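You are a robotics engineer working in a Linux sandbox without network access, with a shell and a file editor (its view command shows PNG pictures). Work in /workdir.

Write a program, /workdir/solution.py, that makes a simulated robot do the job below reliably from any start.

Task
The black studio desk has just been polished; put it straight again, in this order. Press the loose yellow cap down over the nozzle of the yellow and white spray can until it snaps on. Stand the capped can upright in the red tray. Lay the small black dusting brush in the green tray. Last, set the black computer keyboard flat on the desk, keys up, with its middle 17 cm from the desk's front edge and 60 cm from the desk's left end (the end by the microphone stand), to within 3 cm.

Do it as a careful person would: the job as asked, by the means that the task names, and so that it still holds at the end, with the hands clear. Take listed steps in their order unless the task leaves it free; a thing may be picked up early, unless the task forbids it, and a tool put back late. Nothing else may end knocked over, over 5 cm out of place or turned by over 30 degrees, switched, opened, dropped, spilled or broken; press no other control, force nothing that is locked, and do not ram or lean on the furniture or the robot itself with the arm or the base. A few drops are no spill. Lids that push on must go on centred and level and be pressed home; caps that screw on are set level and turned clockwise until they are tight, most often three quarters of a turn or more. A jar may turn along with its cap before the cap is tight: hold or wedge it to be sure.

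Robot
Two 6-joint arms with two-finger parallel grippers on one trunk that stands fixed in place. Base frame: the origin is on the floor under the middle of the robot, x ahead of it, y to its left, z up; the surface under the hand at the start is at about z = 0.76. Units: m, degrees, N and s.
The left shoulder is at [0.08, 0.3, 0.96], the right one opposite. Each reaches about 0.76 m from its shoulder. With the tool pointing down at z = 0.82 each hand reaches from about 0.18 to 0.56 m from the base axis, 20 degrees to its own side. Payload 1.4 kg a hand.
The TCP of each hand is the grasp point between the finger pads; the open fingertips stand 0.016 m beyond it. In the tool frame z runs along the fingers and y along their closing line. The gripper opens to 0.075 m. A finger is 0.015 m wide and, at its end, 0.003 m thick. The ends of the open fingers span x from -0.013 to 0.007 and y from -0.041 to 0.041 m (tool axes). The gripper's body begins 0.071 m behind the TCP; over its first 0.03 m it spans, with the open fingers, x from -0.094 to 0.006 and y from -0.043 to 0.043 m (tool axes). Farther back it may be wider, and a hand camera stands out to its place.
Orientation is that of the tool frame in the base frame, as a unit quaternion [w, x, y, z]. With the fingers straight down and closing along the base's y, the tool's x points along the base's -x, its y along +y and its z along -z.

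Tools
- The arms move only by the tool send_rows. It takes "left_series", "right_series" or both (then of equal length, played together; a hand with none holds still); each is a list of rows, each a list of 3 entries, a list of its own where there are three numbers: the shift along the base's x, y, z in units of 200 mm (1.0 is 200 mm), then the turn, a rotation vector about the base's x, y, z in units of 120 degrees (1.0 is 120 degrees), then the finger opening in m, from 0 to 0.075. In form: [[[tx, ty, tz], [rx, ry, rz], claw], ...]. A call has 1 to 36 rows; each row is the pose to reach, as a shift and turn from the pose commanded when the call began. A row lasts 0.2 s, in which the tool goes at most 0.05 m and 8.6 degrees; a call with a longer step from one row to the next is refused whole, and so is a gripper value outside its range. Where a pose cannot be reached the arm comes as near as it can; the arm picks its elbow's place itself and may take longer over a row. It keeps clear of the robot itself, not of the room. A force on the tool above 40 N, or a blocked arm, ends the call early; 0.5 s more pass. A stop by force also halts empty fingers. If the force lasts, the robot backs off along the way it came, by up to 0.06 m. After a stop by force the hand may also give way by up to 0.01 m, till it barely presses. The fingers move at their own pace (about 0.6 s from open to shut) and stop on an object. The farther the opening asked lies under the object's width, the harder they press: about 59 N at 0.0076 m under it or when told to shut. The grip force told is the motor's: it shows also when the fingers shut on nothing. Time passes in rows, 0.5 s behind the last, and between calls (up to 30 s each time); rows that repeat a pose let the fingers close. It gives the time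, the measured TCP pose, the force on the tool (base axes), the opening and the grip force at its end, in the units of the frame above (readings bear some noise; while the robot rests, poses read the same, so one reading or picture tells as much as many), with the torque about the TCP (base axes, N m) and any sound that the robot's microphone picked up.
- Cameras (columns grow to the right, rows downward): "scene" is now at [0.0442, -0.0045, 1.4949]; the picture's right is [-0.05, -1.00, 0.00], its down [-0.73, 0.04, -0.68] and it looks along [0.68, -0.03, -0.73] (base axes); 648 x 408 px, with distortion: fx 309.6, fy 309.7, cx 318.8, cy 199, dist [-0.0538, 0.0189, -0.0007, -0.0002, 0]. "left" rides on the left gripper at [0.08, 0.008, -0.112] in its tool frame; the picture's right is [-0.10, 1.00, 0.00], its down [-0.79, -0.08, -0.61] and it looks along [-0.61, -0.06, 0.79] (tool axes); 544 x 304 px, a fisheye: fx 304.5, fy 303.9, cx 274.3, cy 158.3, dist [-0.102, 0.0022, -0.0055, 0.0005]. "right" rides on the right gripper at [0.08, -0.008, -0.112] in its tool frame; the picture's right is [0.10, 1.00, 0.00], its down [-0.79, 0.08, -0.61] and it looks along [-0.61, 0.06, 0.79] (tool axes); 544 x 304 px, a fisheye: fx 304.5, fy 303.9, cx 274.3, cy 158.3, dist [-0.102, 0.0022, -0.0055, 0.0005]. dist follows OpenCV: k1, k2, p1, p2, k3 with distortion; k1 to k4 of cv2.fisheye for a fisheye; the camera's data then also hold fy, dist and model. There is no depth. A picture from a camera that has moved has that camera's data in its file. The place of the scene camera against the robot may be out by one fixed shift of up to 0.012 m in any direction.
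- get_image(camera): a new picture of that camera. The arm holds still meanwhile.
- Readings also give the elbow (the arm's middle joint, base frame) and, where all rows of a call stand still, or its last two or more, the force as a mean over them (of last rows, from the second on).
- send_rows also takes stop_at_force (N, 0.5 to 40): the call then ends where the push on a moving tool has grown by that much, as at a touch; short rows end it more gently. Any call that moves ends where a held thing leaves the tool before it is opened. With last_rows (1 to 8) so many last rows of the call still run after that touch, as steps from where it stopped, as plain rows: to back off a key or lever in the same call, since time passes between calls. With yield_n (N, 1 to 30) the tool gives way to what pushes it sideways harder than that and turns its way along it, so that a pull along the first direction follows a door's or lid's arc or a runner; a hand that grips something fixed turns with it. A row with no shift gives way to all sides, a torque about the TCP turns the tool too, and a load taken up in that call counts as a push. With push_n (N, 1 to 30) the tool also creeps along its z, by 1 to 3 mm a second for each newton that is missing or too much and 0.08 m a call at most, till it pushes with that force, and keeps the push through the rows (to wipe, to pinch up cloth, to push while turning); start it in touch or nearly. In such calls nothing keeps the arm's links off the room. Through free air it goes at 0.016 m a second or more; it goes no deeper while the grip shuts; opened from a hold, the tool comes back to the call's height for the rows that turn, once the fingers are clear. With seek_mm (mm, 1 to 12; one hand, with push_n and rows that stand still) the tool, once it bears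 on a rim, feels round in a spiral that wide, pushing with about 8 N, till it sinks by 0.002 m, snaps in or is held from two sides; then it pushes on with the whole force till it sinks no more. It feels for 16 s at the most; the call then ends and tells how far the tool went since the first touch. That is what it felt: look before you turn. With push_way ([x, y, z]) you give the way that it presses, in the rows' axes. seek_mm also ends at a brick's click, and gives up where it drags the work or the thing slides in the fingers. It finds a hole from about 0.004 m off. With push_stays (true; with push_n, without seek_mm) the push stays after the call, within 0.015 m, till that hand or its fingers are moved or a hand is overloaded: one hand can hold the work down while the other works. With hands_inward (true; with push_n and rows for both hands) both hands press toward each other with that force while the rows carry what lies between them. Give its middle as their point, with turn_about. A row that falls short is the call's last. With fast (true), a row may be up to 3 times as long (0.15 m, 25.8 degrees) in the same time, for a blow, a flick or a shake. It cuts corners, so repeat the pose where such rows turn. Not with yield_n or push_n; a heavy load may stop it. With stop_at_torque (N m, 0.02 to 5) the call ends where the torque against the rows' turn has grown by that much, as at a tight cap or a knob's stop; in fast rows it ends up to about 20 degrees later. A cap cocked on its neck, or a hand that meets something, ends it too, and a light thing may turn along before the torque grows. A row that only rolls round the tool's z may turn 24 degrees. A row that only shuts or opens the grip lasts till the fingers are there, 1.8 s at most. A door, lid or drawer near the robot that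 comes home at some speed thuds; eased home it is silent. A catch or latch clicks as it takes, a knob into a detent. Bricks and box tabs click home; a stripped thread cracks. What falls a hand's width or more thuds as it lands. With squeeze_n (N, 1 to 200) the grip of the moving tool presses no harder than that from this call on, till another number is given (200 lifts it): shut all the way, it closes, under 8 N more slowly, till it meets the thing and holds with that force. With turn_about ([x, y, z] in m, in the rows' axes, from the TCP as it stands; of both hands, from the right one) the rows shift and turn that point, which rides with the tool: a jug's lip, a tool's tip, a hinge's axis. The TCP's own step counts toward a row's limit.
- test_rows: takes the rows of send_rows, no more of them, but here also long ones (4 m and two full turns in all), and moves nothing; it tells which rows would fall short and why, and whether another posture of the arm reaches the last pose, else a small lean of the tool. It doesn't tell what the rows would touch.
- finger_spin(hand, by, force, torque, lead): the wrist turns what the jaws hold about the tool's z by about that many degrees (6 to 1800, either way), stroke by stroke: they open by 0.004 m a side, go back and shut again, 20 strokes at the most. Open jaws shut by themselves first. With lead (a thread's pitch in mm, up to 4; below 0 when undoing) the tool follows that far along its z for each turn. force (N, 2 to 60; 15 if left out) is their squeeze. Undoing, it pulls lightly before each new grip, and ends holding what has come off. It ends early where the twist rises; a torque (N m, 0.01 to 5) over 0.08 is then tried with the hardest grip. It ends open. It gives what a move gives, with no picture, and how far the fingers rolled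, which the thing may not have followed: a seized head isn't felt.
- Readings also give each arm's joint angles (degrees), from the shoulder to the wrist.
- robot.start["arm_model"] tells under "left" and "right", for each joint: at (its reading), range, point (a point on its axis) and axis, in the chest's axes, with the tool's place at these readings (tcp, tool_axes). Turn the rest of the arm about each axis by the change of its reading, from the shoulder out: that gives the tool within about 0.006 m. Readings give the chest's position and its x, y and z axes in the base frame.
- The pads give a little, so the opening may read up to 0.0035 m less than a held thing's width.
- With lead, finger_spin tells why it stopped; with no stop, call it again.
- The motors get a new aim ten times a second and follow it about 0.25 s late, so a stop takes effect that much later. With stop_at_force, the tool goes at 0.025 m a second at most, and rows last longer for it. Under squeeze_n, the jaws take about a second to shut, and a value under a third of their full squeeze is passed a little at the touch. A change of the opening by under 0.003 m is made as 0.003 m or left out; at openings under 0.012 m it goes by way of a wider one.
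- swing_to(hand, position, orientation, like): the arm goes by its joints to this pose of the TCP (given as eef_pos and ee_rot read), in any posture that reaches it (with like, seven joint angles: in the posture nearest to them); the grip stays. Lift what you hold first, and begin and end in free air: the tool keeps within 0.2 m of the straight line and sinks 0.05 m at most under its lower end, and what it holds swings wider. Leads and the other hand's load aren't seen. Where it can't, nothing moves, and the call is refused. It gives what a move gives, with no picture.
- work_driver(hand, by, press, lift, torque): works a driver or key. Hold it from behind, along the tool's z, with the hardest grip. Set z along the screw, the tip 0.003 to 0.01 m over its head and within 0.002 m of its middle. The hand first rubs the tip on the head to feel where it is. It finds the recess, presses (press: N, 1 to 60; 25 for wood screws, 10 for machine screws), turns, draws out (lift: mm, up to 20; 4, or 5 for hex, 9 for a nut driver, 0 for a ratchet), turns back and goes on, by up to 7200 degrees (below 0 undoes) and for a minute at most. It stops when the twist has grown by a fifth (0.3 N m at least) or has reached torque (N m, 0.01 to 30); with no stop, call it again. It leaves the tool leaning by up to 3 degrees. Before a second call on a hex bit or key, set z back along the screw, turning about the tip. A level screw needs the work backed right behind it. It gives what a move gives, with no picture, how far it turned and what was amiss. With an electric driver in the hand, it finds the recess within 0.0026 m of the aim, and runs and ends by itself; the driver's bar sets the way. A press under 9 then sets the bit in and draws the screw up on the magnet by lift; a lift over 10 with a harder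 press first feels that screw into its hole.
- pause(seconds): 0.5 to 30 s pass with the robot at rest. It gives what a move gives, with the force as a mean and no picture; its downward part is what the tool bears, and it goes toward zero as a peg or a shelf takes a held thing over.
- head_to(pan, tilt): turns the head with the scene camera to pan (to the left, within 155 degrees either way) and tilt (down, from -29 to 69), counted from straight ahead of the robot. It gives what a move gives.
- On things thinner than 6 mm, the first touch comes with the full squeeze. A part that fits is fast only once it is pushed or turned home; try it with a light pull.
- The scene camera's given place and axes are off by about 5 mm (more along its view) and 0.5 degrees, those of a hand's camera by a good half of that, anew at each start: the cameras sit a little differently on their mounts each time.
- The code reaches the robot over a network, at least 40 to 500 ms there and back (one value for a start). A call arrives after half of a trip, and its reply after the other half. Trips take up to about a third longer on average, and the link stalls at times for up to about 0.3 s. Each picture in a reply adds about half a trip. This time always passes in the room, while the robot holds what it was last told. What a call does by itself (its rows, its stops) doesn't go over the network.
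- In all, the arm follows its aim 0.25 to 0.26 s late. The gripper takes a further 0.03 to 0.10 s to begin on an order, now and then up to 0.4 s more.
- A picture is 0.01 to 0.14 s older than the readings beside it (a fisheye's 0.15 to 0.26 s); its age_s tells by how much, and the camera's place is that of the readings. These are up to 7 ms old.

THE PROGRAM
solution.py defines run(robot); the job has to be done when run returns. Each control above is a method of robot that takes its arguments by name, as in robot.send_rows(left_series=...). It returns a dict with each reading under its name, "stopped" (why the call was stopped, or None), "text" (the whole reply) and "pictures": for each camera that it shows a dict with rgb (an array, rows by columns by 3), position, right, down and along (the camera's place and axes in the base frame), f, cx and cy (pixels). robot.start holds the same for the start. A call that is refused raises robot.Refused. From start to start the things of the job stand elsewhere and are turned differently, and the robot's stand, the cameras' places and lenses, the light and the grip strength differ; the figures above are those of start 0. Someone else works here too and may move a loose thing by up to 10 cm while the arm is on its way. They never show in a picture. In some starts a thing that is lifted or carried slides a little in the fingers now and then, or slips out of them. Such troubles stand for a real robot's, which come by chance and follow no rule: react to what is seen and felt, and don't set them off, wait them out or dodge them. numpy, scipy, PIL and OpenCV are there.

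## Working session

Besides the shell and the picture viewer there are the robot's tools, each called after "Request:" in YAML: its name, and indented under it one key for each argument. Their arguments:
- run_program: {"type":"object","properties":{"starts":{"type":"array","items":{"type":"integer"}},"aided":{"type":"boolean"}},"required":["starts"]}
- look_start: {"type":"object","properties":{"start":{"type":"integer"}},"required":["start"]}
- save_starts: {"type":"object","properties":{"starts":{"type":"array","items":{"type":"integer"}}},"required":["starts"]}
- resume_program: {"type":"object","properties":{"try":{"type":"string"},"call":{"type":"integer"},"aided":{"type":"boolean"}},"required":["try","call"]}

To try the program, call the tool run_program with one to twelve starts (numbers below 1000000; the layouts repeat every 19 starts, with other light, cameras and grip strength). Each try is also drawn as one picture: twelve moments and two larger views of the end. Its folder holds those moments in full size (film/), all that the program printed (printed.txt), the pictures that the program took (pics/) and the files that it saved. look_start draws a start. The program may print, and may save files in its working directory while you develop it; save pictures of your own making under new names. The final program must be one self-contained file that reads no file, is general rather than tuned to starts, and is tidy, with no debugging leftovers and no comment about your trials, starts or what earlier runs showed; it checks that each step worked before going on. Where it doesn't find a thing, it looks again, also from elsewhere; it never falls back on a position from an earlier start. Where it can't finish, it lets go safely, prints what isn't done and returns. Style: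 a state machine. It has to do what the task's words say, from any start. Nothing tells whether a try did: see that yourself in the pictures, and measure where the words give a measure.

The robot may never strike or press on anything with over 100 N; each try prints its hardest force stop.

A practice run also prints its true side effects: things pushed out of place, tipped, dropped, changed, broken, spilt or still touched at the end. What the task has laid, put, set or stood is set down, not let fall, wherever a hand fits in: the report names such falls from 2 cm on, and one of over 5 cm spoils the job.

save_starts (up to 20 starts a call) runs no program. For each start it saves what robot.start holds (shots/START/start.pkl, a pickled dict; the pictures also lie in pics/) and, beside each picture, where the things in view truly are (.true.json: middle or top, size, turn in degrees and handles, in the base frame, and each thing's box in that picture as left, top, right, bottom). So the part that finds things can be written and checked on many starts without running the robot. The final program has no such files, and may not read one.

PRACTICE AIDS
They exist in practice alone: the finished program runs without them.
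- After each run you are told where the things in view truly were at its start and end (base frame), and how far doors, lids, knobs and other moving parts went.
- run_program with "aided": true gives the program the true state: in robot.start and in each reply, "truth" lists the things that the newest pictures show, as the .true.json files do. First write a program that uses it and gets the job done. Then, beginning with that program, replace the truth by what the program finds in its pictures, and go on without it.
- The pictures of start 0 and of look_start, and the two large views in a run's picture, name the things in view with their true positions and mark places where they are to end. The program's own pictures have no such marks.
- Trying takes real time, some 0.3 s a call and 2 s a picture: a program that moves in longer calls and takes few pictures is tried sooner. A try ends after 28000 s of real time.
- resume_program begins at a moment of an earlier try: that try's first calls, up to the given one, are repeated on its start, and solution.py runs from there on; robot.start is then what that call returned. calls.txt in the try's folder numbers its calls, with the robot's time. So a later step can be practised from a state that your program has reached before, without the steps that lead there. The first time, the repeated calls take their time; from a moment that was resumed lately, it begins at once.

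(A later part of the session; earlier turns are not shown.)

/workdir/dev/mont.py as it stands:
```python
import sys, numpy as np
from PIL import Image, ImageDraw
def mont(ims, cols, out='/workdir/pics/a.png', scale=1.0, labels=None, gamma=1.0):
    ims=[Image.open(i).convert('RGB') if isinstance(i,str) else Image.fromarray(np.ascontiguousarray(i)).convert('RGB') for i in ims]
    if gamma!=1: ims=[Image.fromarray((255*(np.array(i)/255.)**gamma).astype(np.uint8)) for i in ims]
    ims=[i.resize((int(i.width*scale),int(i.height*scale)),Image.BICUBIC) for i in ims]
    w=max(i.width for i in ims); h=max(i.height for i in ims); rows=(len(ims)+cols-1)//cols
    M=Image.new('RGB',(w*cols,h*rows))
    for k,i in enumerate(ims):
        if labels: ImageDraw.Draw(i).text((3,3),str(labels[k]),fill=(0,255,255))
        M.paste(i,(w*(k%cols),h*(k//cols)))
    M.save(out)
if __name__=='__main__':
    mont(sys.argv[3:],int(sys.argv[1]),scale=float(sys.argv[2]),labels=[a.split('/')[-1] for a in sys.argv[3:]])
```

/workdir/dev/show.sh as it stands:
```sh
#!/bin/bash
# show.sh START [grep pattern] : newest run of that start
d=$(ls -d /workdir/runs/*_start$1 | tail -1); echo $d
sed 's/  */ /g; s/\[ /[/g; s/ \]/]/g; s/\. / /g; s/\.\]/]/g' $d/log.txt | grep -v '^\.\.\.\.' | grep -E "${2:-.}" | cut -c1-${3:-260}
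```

View /workdir/pics/a.png

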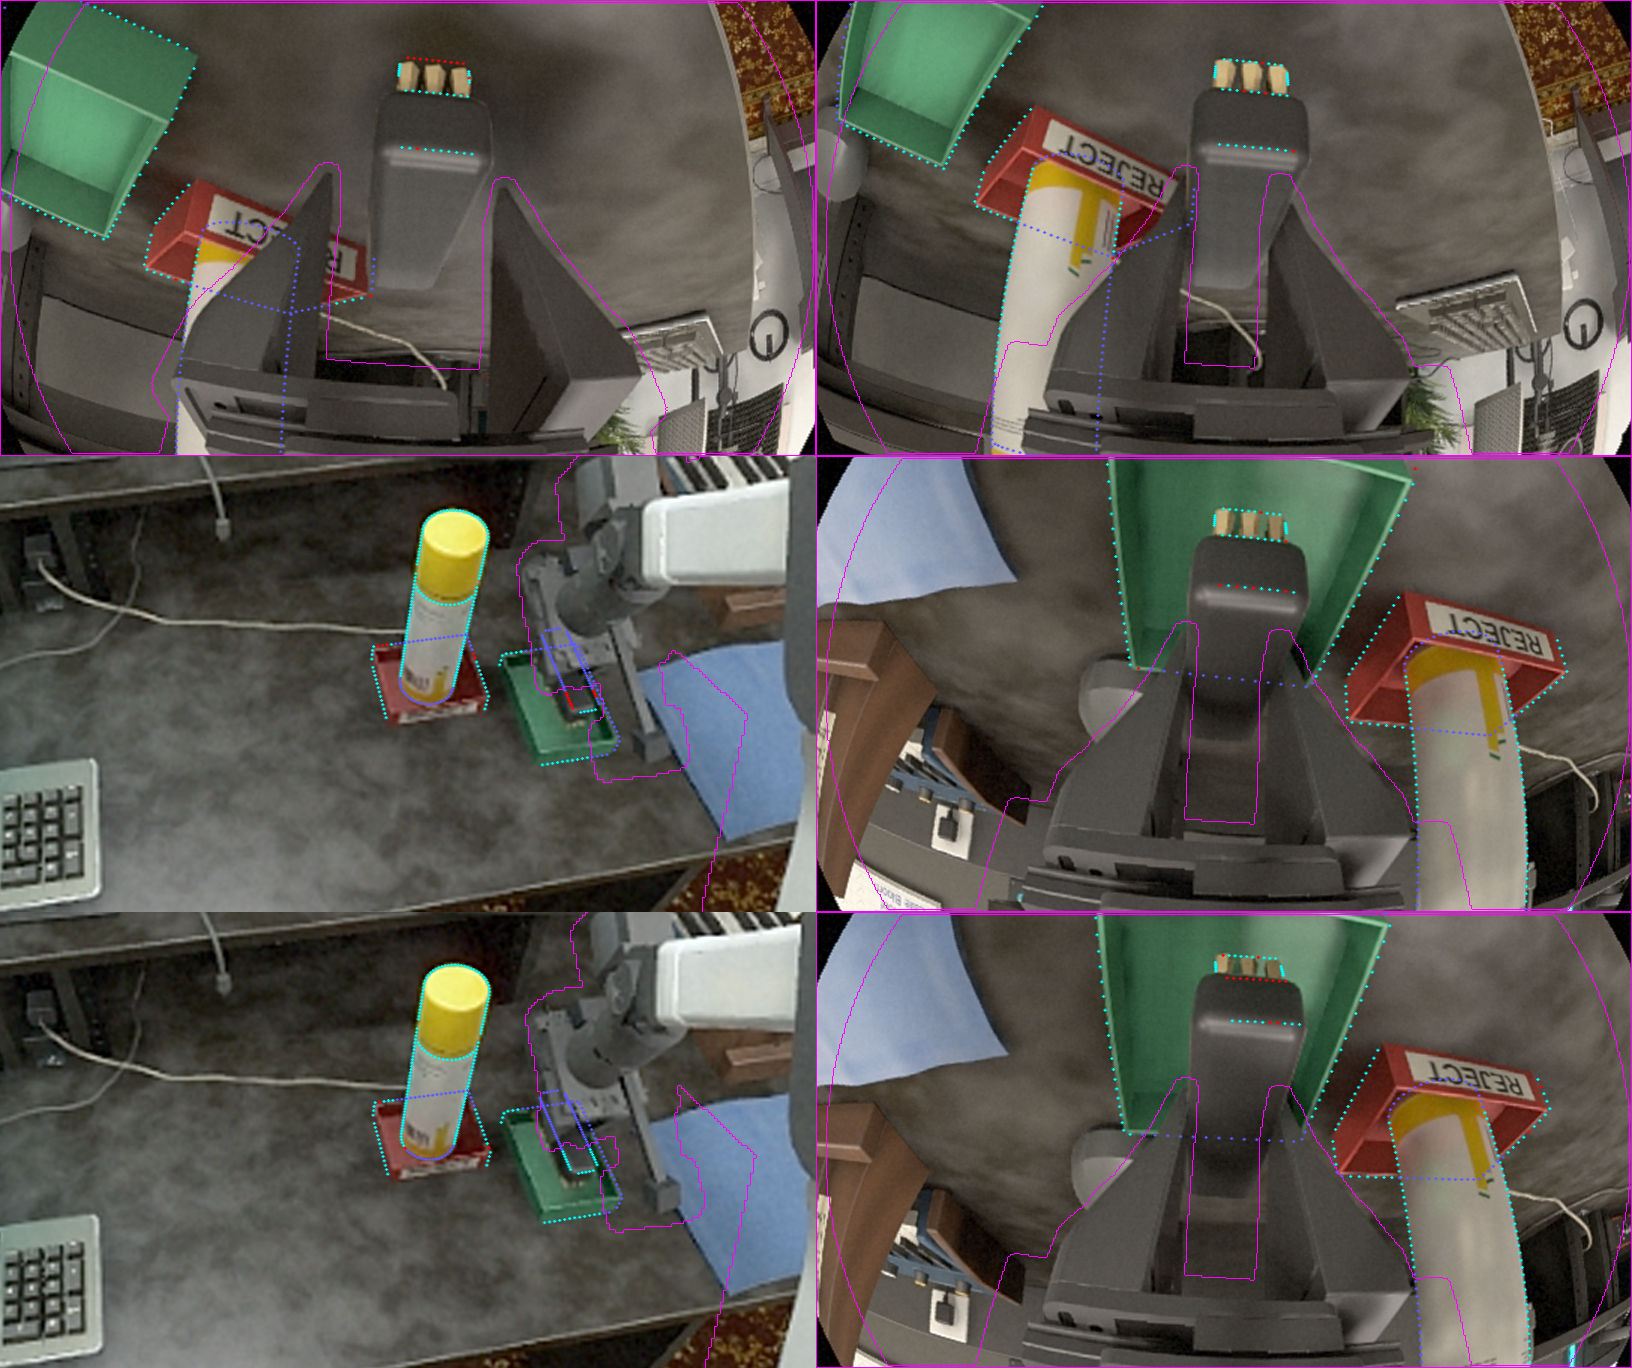

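```bash
cd /workdir/dev && ./show.sh 2 . 200 | sed -n 7,13p; ./show.sh 3 . 150 | sed -n 8,28p;  ./show.sh 4 . 200 | awk '/== take_brush/{f=1} f' | head -5; python rp.py 013_start2 18; cp ../pics/a.png ../pics/b.png; python rp.py 013_start4 $(./show.sh 4 "bru[?!]" | tail -1 | awk '{print $2}'); python mont.py 1 0.9 ../pics/b.png ../pics/a.png
```

```text
 13 r [309 -168 1020] miss [-1.5 -0.8 0.1 -0 -0.4 0.3] w74.9
 L 15 err [-5.1 -5.3 -0.5 -1.2 0.5 2.7] can [424 -180 760] 1.0/1.0 cap [409 -101 760] 1.0/1.0 red [540 -232 760] 0.0/0.9 gre [490 -351 760] 1.0/1.0 bru? [356 -366 760] 0.0/1.0 
 S {'desk': (323, 813, 0), 'keyboard': (386, 275, 0), 'can': (424, -180, 162), 'cap': (409, -101, 162), 'red tray': (540, -232, -90), 'green tray': (490, -351, 0), 'brush': (356, -366, 5)} off [0.105 
== take_cap 16 t 20.7
 17 r [370 -68 836] miss [0.7 -0.8 -4.3 -0.7 0.1 -0.3] w74.9
 L 19 err [-4.6 1.1 1.9 -0.7 0.7 1.9] can [422 -182 760] 0.0/0.8 cap? [408 -101 760] 0.0/0.6 red? [540 -232 760] 0.0/0.0 gre [491 -350 760] 0.0/0.7 
!! take_cap: the cap is not where it should be
 L 15 err [-1.8 1.1 -3.4 -0.3 -1.1 -2.5] can [548 -51 760] 1.0/1.0 cap [454 -48 760] 1.0/1.0 red [583 -180 760] 1.0/0.9 gre [535 -298 760] 1.0/1.0 bru
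 S {'desk': (349, 864, 0), 'keyboard': (477, 433, -1), 'can': (548, -51, 173), 'cap': (454, -48, 170), 'red tray': (583, -180, -91), 'green tray': (53
== take_cap 16 t 19.5
 17 r [417 -51 846] miss [0.4 1.2 -3.5 -0.3 0.3 -0.1] w75.1
 L 19 err [-1.1 1.9 -4.1 0 0.2 -2.1] can [548 -52 760] 0.0/1.0 cap [455 -48 760] 0.0/1.0 red [584 -180 760] 0.0/1.0 gre [535 -297 760] 0.0/0.9 
 20 r [436 -48 814] miss [1.5 -1.5 0.6 0.1 0.1 0.3] w75.1
 L 22 err [0 2.9 -4.1 -0.1 0.1 -2.3] can [548 -52 760] 0.0/1.0 cap [454 -49 760] 0.0/1.0 red [584 -179 760] 0.0/1.0 gre [535 -297 760] 0.0/0.9 
 23 r [454 -50 789] miss [-0.1 1.6 0.3 0.2 0.2 0.2] w75.1
 L 25 err [-0 2.2 -4.3 -0.2 0 -2.3] can? [548 -52 760] 0.0/1.0 cap [454 -49 760] 1.0/1.0 red [584 -179 760] 0.0/1.0 gre [535 -297 760] 0.0/0.8 
 27 r [453 -50 826] miss [1.2 0.6 8.5 0.5 -0.7 -0.3] w52.0
 L 29 err [-0.7 1.2 -3.5 0 0 -1.9] cap [450 -53 797] 1.0/1.0 tilt 0.8 red [584 -180 760] 0.0/1.0 gre [535 -297 760] 0.0/0.8 inhand [19 -1.6 21.9]
== bring_cap 30 t 32.0
 31 r [495 -77 1005] miss [1.8 1.4 -6.9 -0.4 0.5 0.4] w52.0
 L 33 err [-1.9 2.8 -2.7 -0 -0.1 -2.2] can [548 -52 760] 1.0/1.0 cap [493 -79 976] 1.0/1.0 tilt 0.9 red [584 -179 760] 0.9/0.0 gre [534 -297 760] 1.0/
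 34 r [551 -48 1001] miss [-1.5 -0.6 -3.2 -0.3 0.3 -0.1] w52.0
 L 36 err [-2.8 3 -2.4 0.1 -0.5 -2.4] can [548 -52 760] 1.0/1.0 cap [550 -51 972] 1.0/1.0 tilt 0.4 red [584 -179 760] 0.9/0.0 gre? [534 -297 760] 1.0/
 37 r [548 -48 961] miss [1.7 -1 9 0.6 -0.9 -0.4] w55.4
 38 r [549 -51 965] miss [0.6 1.9 4.7 0.4 -0.5 0] w55.4
 39 r [550 -49 972] miss [-0 0.3 -1.6 -0.1 0.1 -0.2] w55.4
== seat_cap 40 t 41.8
 L 41 err [-1.3 1.7 -1.8 0 0.2 -2.4] can [548 -51 760] 1.0/1.0 cap [547 -54 940] 1.0/1.0 tilt 1.1 red [584 -180 760] 1.0/0.0 gre? [534 -297 760] 1.0/0
== take_brush 92 t 97.5
 94 r [275 -226 836] miss [-2 -3.6 0.8 -0.6 0 -0.1] w54.8
 L 96 err [1.7 1.5 -4 -2.2 -0.4 1.3] can [483 -229 760] 1.0/1.0 red [481 -229 760] 1.0/1.0 gre [431 -345 760] 0.0/1.0 bru? [296 -255 760] 0.0/0.4 
!! take_brush: the brush is not where it should be
== back_off 97 t 106.2Traceback (most recent call last):
  File "/workdir/dev/rp.py", line 18, in <module>
    st=[s for s in S if s[0]==int(a.rstrip('sh'))][0]; T=things_of(st); vs=views_of(st)
       ~~~~~~~~~~~~~~~~~~~~~~~~~~~~~~~~~~~~~~~~~~~^^^
IndexError: list index out of range
```

View /workdir/pics/a.png

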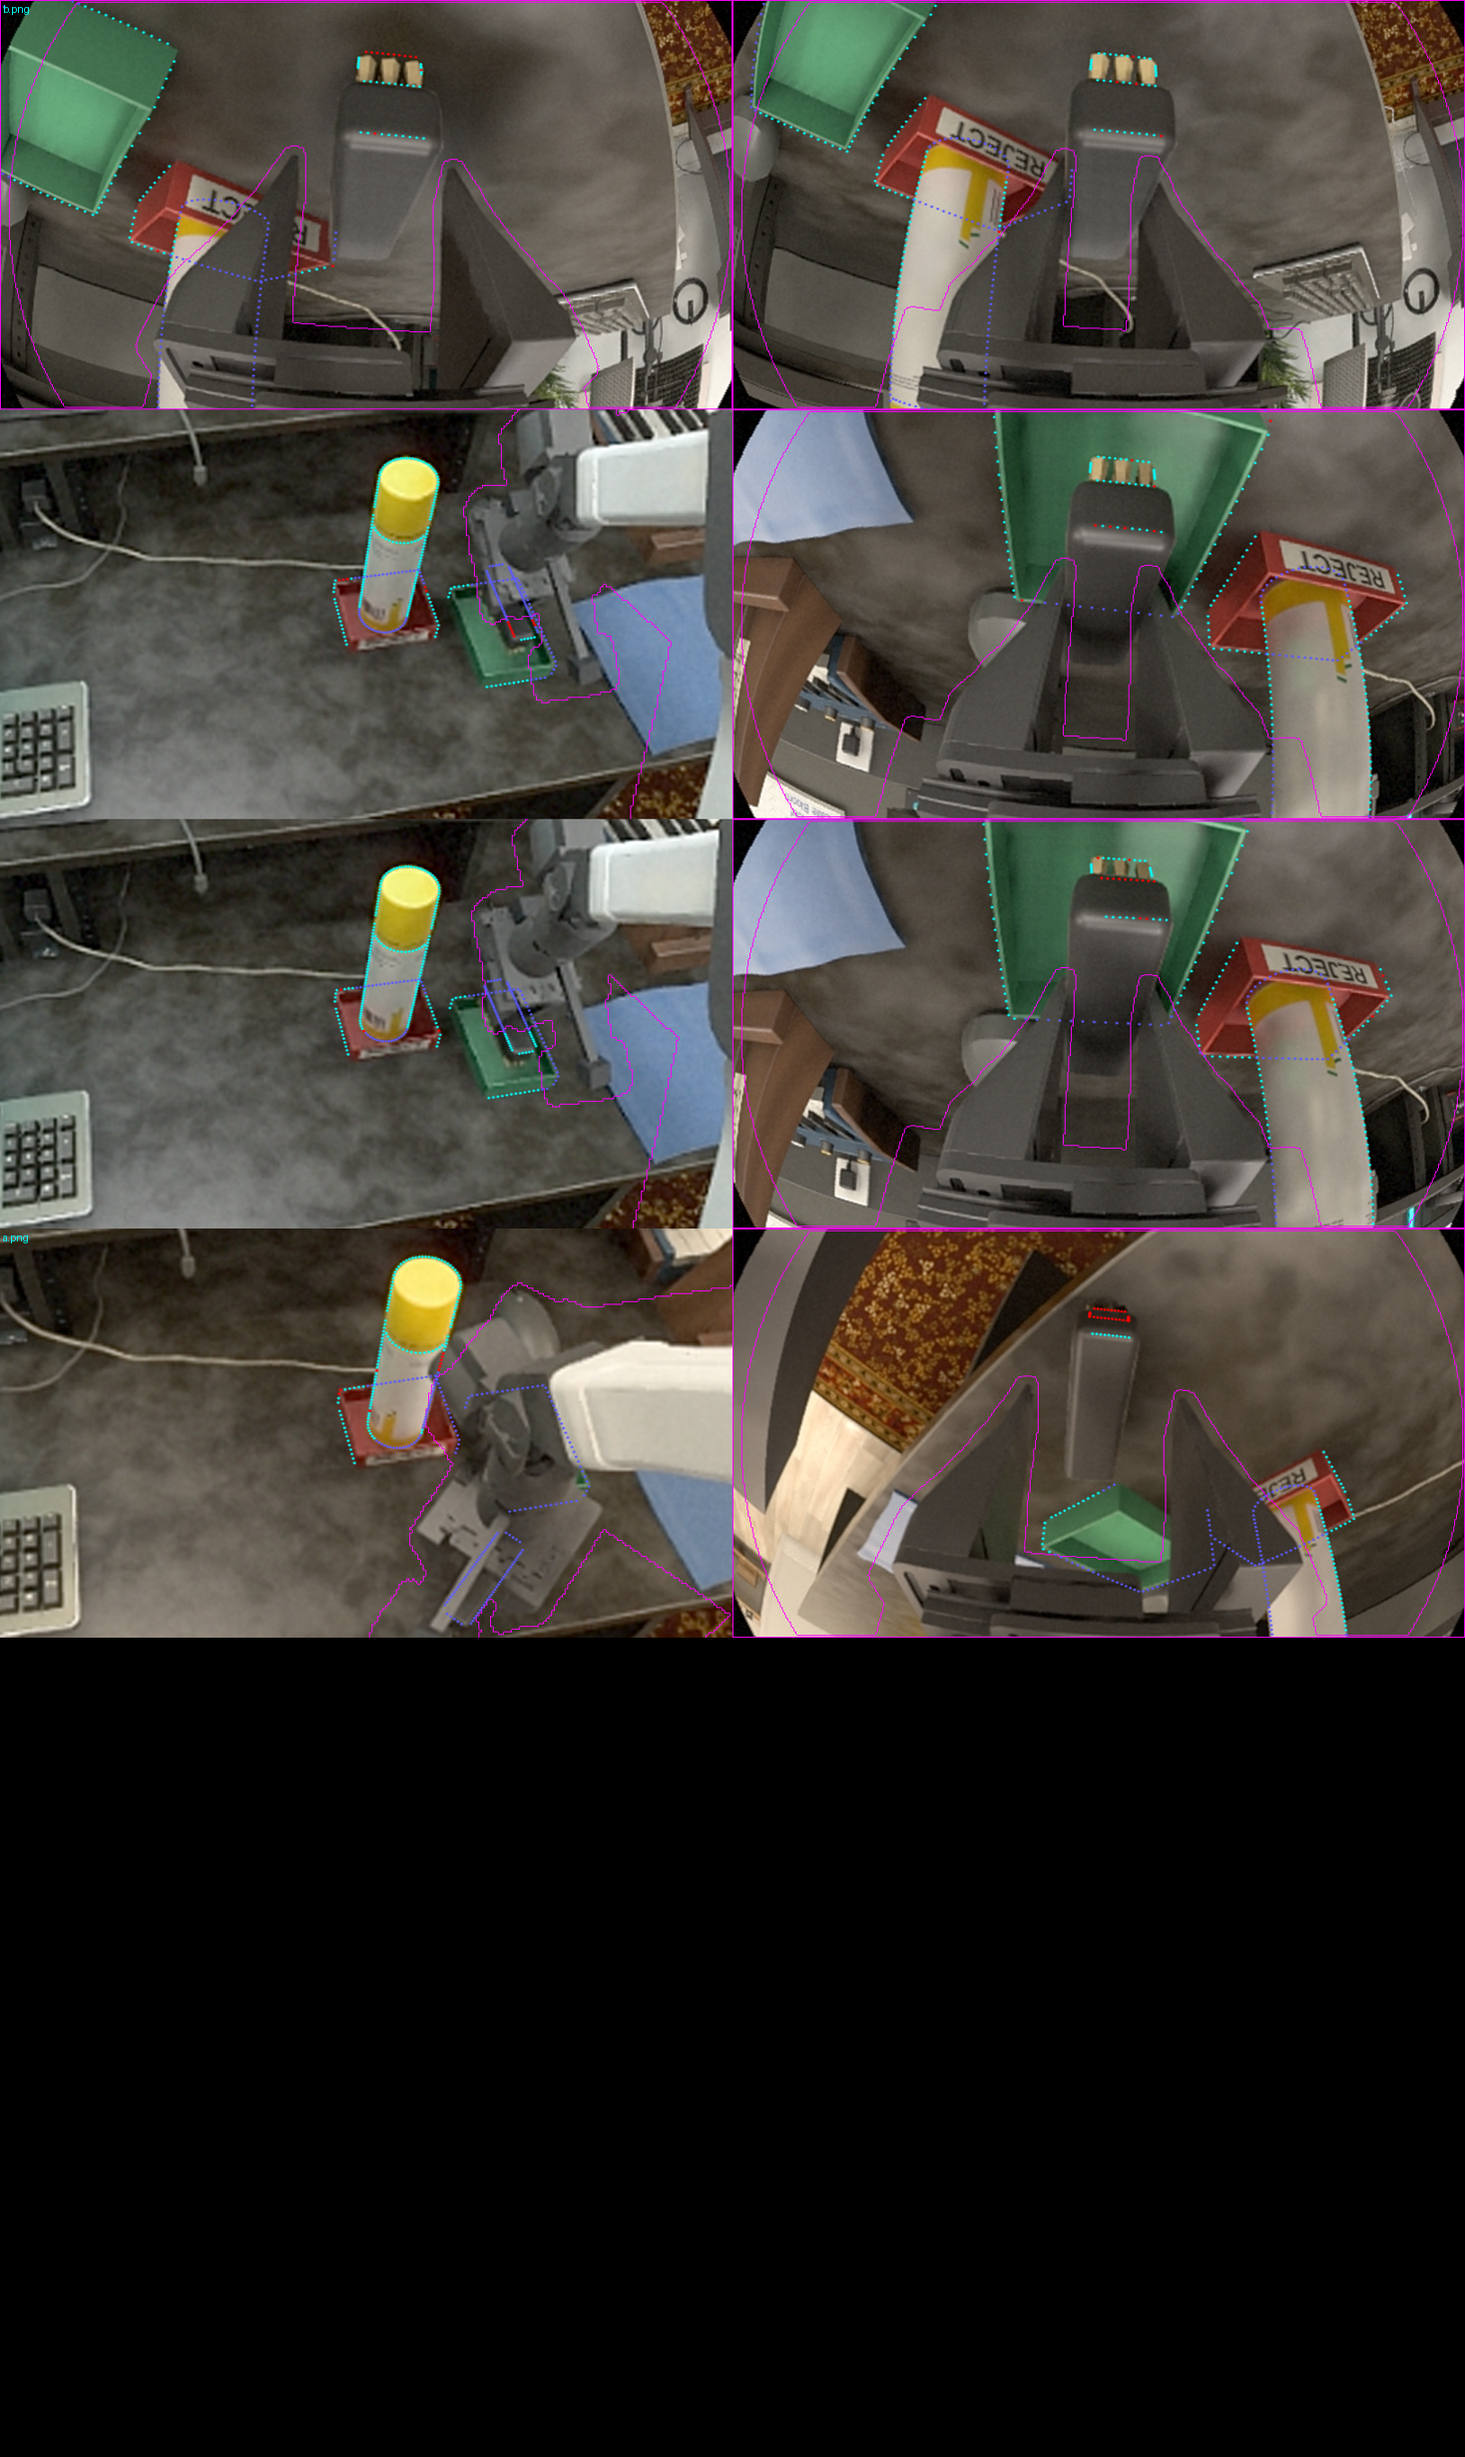

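```bash
cd /workdir/dev; ls -la; wc -l p*.py x_*.py; cat p7_arm.py
```

```text
total 316
drwxr-xr-x 2 agent agent  4096 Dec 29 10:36 .
drwxr-xr-x 8 agent agent  4096 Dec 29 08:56 ..
-rw-r--r-- 1 agent agent  3671 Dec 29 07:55 base.py
-rwxr-xr-x 1 agent agent   172 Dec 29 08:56 build.sh
-rw-r--r-- 1 agent agent  1598 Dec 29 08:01 e1.py
-rw-r--r-- 1 agent agent  1850 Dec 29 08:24 e2.py
-rw-r--r-- 1 agent agent  1054 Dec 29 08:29 e3.py
-rw-r--r-- 1 agent agent  1466 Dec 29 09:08 e4.py
-rw-r--r-- 1 agent agent   209 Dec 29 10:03 ed.py
-rw-r--r-- 1 agent agent  3000 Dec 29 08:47 lib.py
-rw-r--r-- 1 agent agent   905 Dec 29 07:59 mont.py
-rw-r--r-- 1 agent agent  1896 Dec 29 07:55 mv.py
-rw-r--r-- 1 agent agent 28018 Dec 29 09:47 old_p8.py
-rw-r--r-- 1 agent agent  5580 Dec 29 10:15 p1_geom.py
-rw-r--r-- 1 agent agent 13905 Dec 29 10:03 p2_vision.py
-rw-r--r-- 1 agent agent 10250 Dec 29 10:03 p3_shapes.py
-rw-r--r-- 1 agent agent  3069 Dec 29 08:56 p4_find.py
-rw-r--r-- 1 agent agent  1652 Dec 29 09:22 p5_body.py
-rw-r--r-- 1 agent agent  3747 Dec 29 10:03 p6_room.py
-rw-r--r-- 1 agent agent 10779 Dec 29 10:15 p7_arm.py
-rw-r--r-- 1 agent agent 29717 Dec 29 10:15 p8_job.py
-rw-r--r-- 1 agent agent  1748 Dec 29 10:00 rp.py
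-rwxr-xr-x 1 agent agent   258 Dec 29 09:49 show.sh
-rw-r--r-- 1 agent agent   837 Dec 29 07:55 t1.py
-rw-r--r-- 1 agent agent   988 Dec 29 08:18 t10.py
-rw-r--r-- 1 agent agent   323 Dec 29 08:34 t11.py
-rw-r--r-- 1 agent agent   696 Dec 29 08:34 t12.py
-rw-r--r-- 1 agent agent   444 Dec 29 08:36 t13.py
-rw-r--r-- 1 agent agent  1394 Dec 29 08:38 t14.py
-rw-r--r-- 1 agent agent   896 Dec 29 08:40 t15.py
-rw-r--r-- 1 agent agent  1210 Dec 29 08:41 t16.py
-rw-r--r-- 1 agent agent   375 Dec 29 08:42 t17.py
-rw-r--r-- 1 agent agent  1632 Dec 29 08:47 t18.py
-rw-r--r-- 1 agent agent  1188 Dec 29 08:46 t19.py
-rw-r--r-- 1 agent agent  1068 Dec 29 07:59 t2.py
-rw-r--r-- 1 agent agent   875 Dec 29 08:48 t20.py
-rw-r--r-- 1 agent agent   912 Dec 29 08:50 t21.py
-rw-r--r-- 1 agent agent  1891 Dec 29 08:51 t22.py
-rw-r--r-- 1 agent agent  1349 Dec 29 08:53 t23.py
-rw-r--r-- 1 agent agent   534 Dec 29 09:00 t24.py
-rw-r--r-- 1 agent agent   360 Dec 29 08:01 t3.py
-rw-r--r-- 1 agent agent   414 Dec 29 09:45 t30.py
-rw-r--r-- 1 agent agent   794 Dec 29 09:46 t31.py
-rw-r--r-- 1 agent agent  1216 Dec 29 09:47 t32.py
-rw-r--r-- 1 agent agent   770 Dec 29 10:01 t33.py
-rw-r--r-- 1 agent agent   833 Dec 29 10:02 t34.py
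-rw-r--r-- 1 agent agent   781 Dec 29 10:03 t35.py
-rw-r--r-- 1 agent agent   690 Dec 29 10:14 t36.py
-rw-r--r-- 1 agent agent   307 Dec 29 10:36 t37.py
-rw-r--r-- 1 agent agent   942 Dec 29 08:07 t4.py
-rw-r--r-- 1 agent agent   783 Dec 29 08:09 t5.py
-rw-r--r-- 1 agent agent   706 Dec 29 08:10 t6.py
-rw-r--r-- 1 agent agent   406 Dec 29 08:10 t7.py
-rw-r--r-- 1 agent agent  3047 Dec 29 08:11 t8.py
-rw-r--r-- 1 agent agent   319 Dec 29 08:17 t9.py
-rw-r--r-- 1 agent agent  2719 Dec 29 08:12 x_arm.py
-rw-r--r-- 1 agent agent  1652 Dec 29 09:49 x_dbg.py
-rw-r--r-- 1 agent agent  1416 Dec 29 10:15 x_log.py
  166 p1_geom.py
  302 p2_vision.py
  213 p3_shapes.py
   60 p4_find.py
   35 p5_body.py
   80 p6_room.py
  238 p7_arm.py
  576 p8_job.py
   53 x_arm.py
   28 x_dbg.py
   25 x_log.py
 1776 total


# ---------------------------------------------------------------- the robot

STIFFNESS = np.array([80.0, 80.0, 80.0, 10.0, 10.0, 10.0])  # of the joints, N m per radian
FRICTION = np.array([0.12, 0.2, 0.15, 0.12, 0.1, 0.08])  # degrees by which the joints trail, as a first guess
MOST_DRIFT = np.array([1.5, 3.0, 3.0, 3.0, 2.0, 2.0])  # degrees that may be made up for in free air
OPEN = 0.075


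class Link:
    """The robot's controls and its newest readings."""

    def __init__(self, robot):
        self.robot = robot
        self.readings = robot.start
        self.heard_snap = False

    def call(self, control, **arguments):
        try:
            reply = getattr(self.robot, control)(**arguments)
        except self.robot.Refused as refusal:
            raise Trouble(f"{control} was refused: {refusal}") from refusal
        if "left_eef_pos" in reply:
            self.readings = reply
        self.heard_snap |= any(row.startswith("heard") and "snap" in row for row in reply["text"].splitlines())
        return reply

    def picture(self, camera):
        return self.call("get_image", camera=camera)["pictures"][camera]


class Arm:
    """One arm. Poses are true ones: `error` leads from the tool as read to the tool as seen.
    The joints are soft, so commands lead the wanted angles by `drift`, by the friction in each
    joint's `way`, and by what it takes to exert `force`."""

    def __init__(self, link, side):
        start = link.readings
        self.link, self.side = link, side
        self.kinematics = Kinematics(start["arm_model"][side], np.array(start["chest position"]))
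        self.base = self.kinematics.points[0] * [1, 1, 0]
        self.mount = self.reading.inv() @ lens_pose(start["pictures"][side])
        self.error, self.usual_error = Pose(), None
        self.command = self.aim = self.reading
        self.claw = OPEN
        self.drift, self.way, self.force = np.zeros(6), np.zeros(6), np.zeros(3)
        self.friction = FRICTION.copy()

    def read(self, name):
        return self.link.readings[f"{self.side}_{name}"]

    @property
    def reading(self):
        w, x, y, z = self.read("ee_rot")
        return Pose(self.read("eef_pos"), Rotation.from_quat([x, y, z, w]).as_matrix())

    @property
    def pose(self):
        return self.reading @ self.error

    @property
    def joints(self):
        return np.array(self.read("joint angles"))[self.kinematics.keep]

    @property
    def width(self):
        return self.read("grip_width")

    def solve(self, pose, near=None):
        return self.kinematics.inverse(pose @ self.error.inv(), near)

    def slack(self, pose):
        return self.kinematics.slack(pose @ self.error.inv())

    def raised(self, pose, z, drawn_in=0.0):
        """The pose at no less than this height, drawn toward the arm's base till it is in reach."""
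        pose, inward = pose.shifted(max(z - pose.p[2], 0.0) * UP), -level(self.bearing(pose.p))
        spare = max(np.hypot(*(pose.p - self.base)[:2]) - 0.26, 0.0)
        for shift in np.arange(min(drawn_in, spare), spare, 0.015):
            if self.slack(pose.shifted(shift * inward)) > 2:
                return pose.shifted(shift * inward)
        return pose.shifted(spare * inward)

    def polar(self, bearing, radius, z, pitch=0.0):
        return Pose(self.base + radius * level(bearing) + z * UP, tool_axes(bearing, pitch))

    def bearing(self, point):
        return heading(point - self.base)

    def sweep(self, start, goal, step=7.0):
        """Poses on the way between two poses that is straight in the joints; None if there is none."""
        a, b = self.solve(start), self.solve(goal)
        if a is None or b is None:
            return None
        count = int(np.abs(b - a).max() / step) + 1
        return [self.kinematics.forward(q)[0] @ self.error for q in np.linspace(a, b, count + 1)[1:-1]] + [goal]

    def give(self, jacobian, force):
        """The angles by which the joints give while the tool exerts this force."""
        return np.degrees(jacobian[:3].T @ force / STIFFNESS)

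    def commands(self, poses, force):
        """What to command so that the tool passes the poses while its force changes to `force`."""
        q, commands = self.joints, []
        for pose, exerted in zip(poses, np.linspace(self.force, force, len(poses) + 1)[1:]):
            wanted = self.solve(pose, q)
            if wanted is None:
                raise Trouble(f"the {self.side} arm cannot reach")
            self.way = np.where(np.abs(wanted - q) > 0.04, np.sign(wanted - q), self.way)
            q = wanted
            tool, _, jacobian = self.kinematics.forward(q)
            lead = self.drift + self.way * self.friction + self.give(jacobian, exerted)
            commands.append((pose @ self.error.inv()).nudged(self.kinematics.forward(q + lead)[0].minus(tool)))
        return commands

    def rows(self, commands):
        return {self.side + "_series": [[(d[:3] / 0.2).tolist(), (np.degrees(d[3:]) / 120).tolist(), self.claw]
                                        for d in (command.minus(self.command) for command in commands)]}

    def can_follow(self, poses):
        """Asks the robot, which knows its own body, whether the poses are in reach."""
        poses = poses[::-(len(poses) // 36 + 1)][::-1]
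        try:
            reply = self.link.call("test_rows", **self.rows([pose @ self.error.inv() for pose in poses]))
        except Trouble:
            return False
        return "fall short" not in reply["text"]

    def send(self, commands, **options):
        """Plays commands, in steps that a row can take."""
        steps = []
        for command in commands:
            steps += line(steps[-1] if steps else self.command, command, 0.048, 8.3)
        for first in range(0, len(steps), 36):
            batch = steps[first:first + 36]
            reply = self.link.call("send_rows", **self.rows(batch), **options)
            self.command = batch[-1]
            if reply["stopped"] or "out of reach" in reply["text"]:
                self.command, self.aim, self.drift, self.force = self.reading, self.pose, np.zeros(6), np.zeros(3)
                raise Trouble(f"the {self.side} arm stopped: {reply['stopped'] or 'out of reach'}")

    def follow(self, poses, force=None, free=True):
        """Moves through the poses. In free air, what is missed at the end is made up for from then on."""
        force = self.force if force is None else np.array(force, float)
        way, joints = self.way, self.joints
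        commands = self.commands(poses, force)
        self.aim, self.force = poses[-1], force
        self.send(commands + commands[-1:])
        if free:
            short = self.in_joints(self.missed)
            turned_back = (way * self.way < 0) & (np.abs(self.joints - joints).max() < 5)
            friction = np.clip(self.friction + 0.4 * short * self.way * turned_back, 0, 4 * FRICTION)
            self.drift = np.clip(self.drift + 0.9 * short - (friction - self.friction) * self.way, -MOST_DRIFT, MOST_DRIFT)
            self.friction = friction

    @property
    def missed(self):
        return self.aim.minus(self.pose)

    def in_joints(self, delta):
        jacobian = self.kinematics.forward(self.joints)[2]
        return np.degrees(np.linalg.solve(jacobian.T @ jacobian + 1e-5 * np.eye(6), jacobian.T @ delta))

    def move(self, goal, step=0.025, **how):
        self.follow(line(self.aim, goal, step), **how)

    def settle(self, goal, within=0.0015, step=0.02, force=None):
        """Moves to the goal in free air, and on until the readings show it there."""
        for _ in range(5):
            self.move(goal, step, force=force)
            if np.linalg.norm(self.missed * [1, 1, 0.6, 0.1, 0.1, 0.1]) < within:
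                return
        if np.linalg.norm(self.missed[:3]) > 0.006:
            raise Trouble(f"the {self.side} hand is held up")

    def bear_on(self, way):
        """In touch with something: returns the force along `way` that would undo the present lag,
        and makes up for the part of the miss that this force does not explain."""
        jacobian = self.kinematics.forward(self.joints)[2]
        per_newton = jacobian @ np.radians(self.give(jacobian, way))
        lacking = (self.missed[:3] @ way) / (per_newton[:3] @ way)
        self.drift = self.drift + 0.6 * self.in_joints(self.missed - lacking * per_newton)
        return lacking

    def grip(self, opening, rows=5, **options):
        self.claw = opening
        self.send([self.command] * rows, **options)

    def view(self):
        """A picture of the hand's camera, placed by what is known of the hand's error."""
        view = View(self.link.picture(self.side), self.mount)
        view.pose = view.told @ self.error
        view.prior = view.told @ (self.usual_error or Pose())
        view.spread = spread(0.003, 0.003, 1.2, 1.2) if self.usual_error else spread(0.005, 0.005, 4.0, 4.0)
        for solid in finger_solids(self.width) + [PALM]:
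            view.paint_hull(view.free, view.pose.apply(solid), 0, 6)
        return view

    def learn(self, view):
        error = view.told.inv() @ view.pose
        self.aim, self.error = self.aim @ self.error.inv() @ error, error
        usual = self.usual_error or error
        self.usual_error = usual.nudged(0.25 * error.minus(usual))

    def solids(self):
        return ([self.pose.apply(solid) for solid in hand_solids(self.width)]
                + link_solids(self.kinematics.forward(self.joints)[1]))


class Head:
    """The scene camera. For each direction, `errors` lead from its pose as told to its pose as fitted."""

    def __init__(self, link, arms):
        self.link, self.arms = link, arms
        self.errors, self.direction = {}, None

    def view(self, direction):
        if direction != self.direction:
            self.link.call("head_to", pan=direction[0], tilt=direction[1])
            self.direction = direction
        view = View(self.link.picture("scene"))
        view.pose = view.prior = view.told @ self.errors.get(direction, Pose())
        view.spread = spread(0.002, 0.002, 0.15, 0.15) if direction in self.errors else spread(0.012, 0.008, 0.7, 0.6)
        for arm in self.arms:
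            for solid in arm.solids():
                view.paint_hull(view.free, solid, 0, 3)
        return view

    def learn(self, view):
        self.errors[self.direction] = view.told.inv() @ view.pose


def line(start, goal, step=0.025, turn_step=6.0):
    """Poses on the straight way from the start, which is left out, to the goal."""
    delta = goal.minus(start)
    count = int(max(np.linalg.norm(delta[:3]) / step, np.degrees(np.linalg.norm(delta[3:])) / turn_step)) + 1
    return [start.nudged(delta * k / count) for k in range(1, count + 1)]
```

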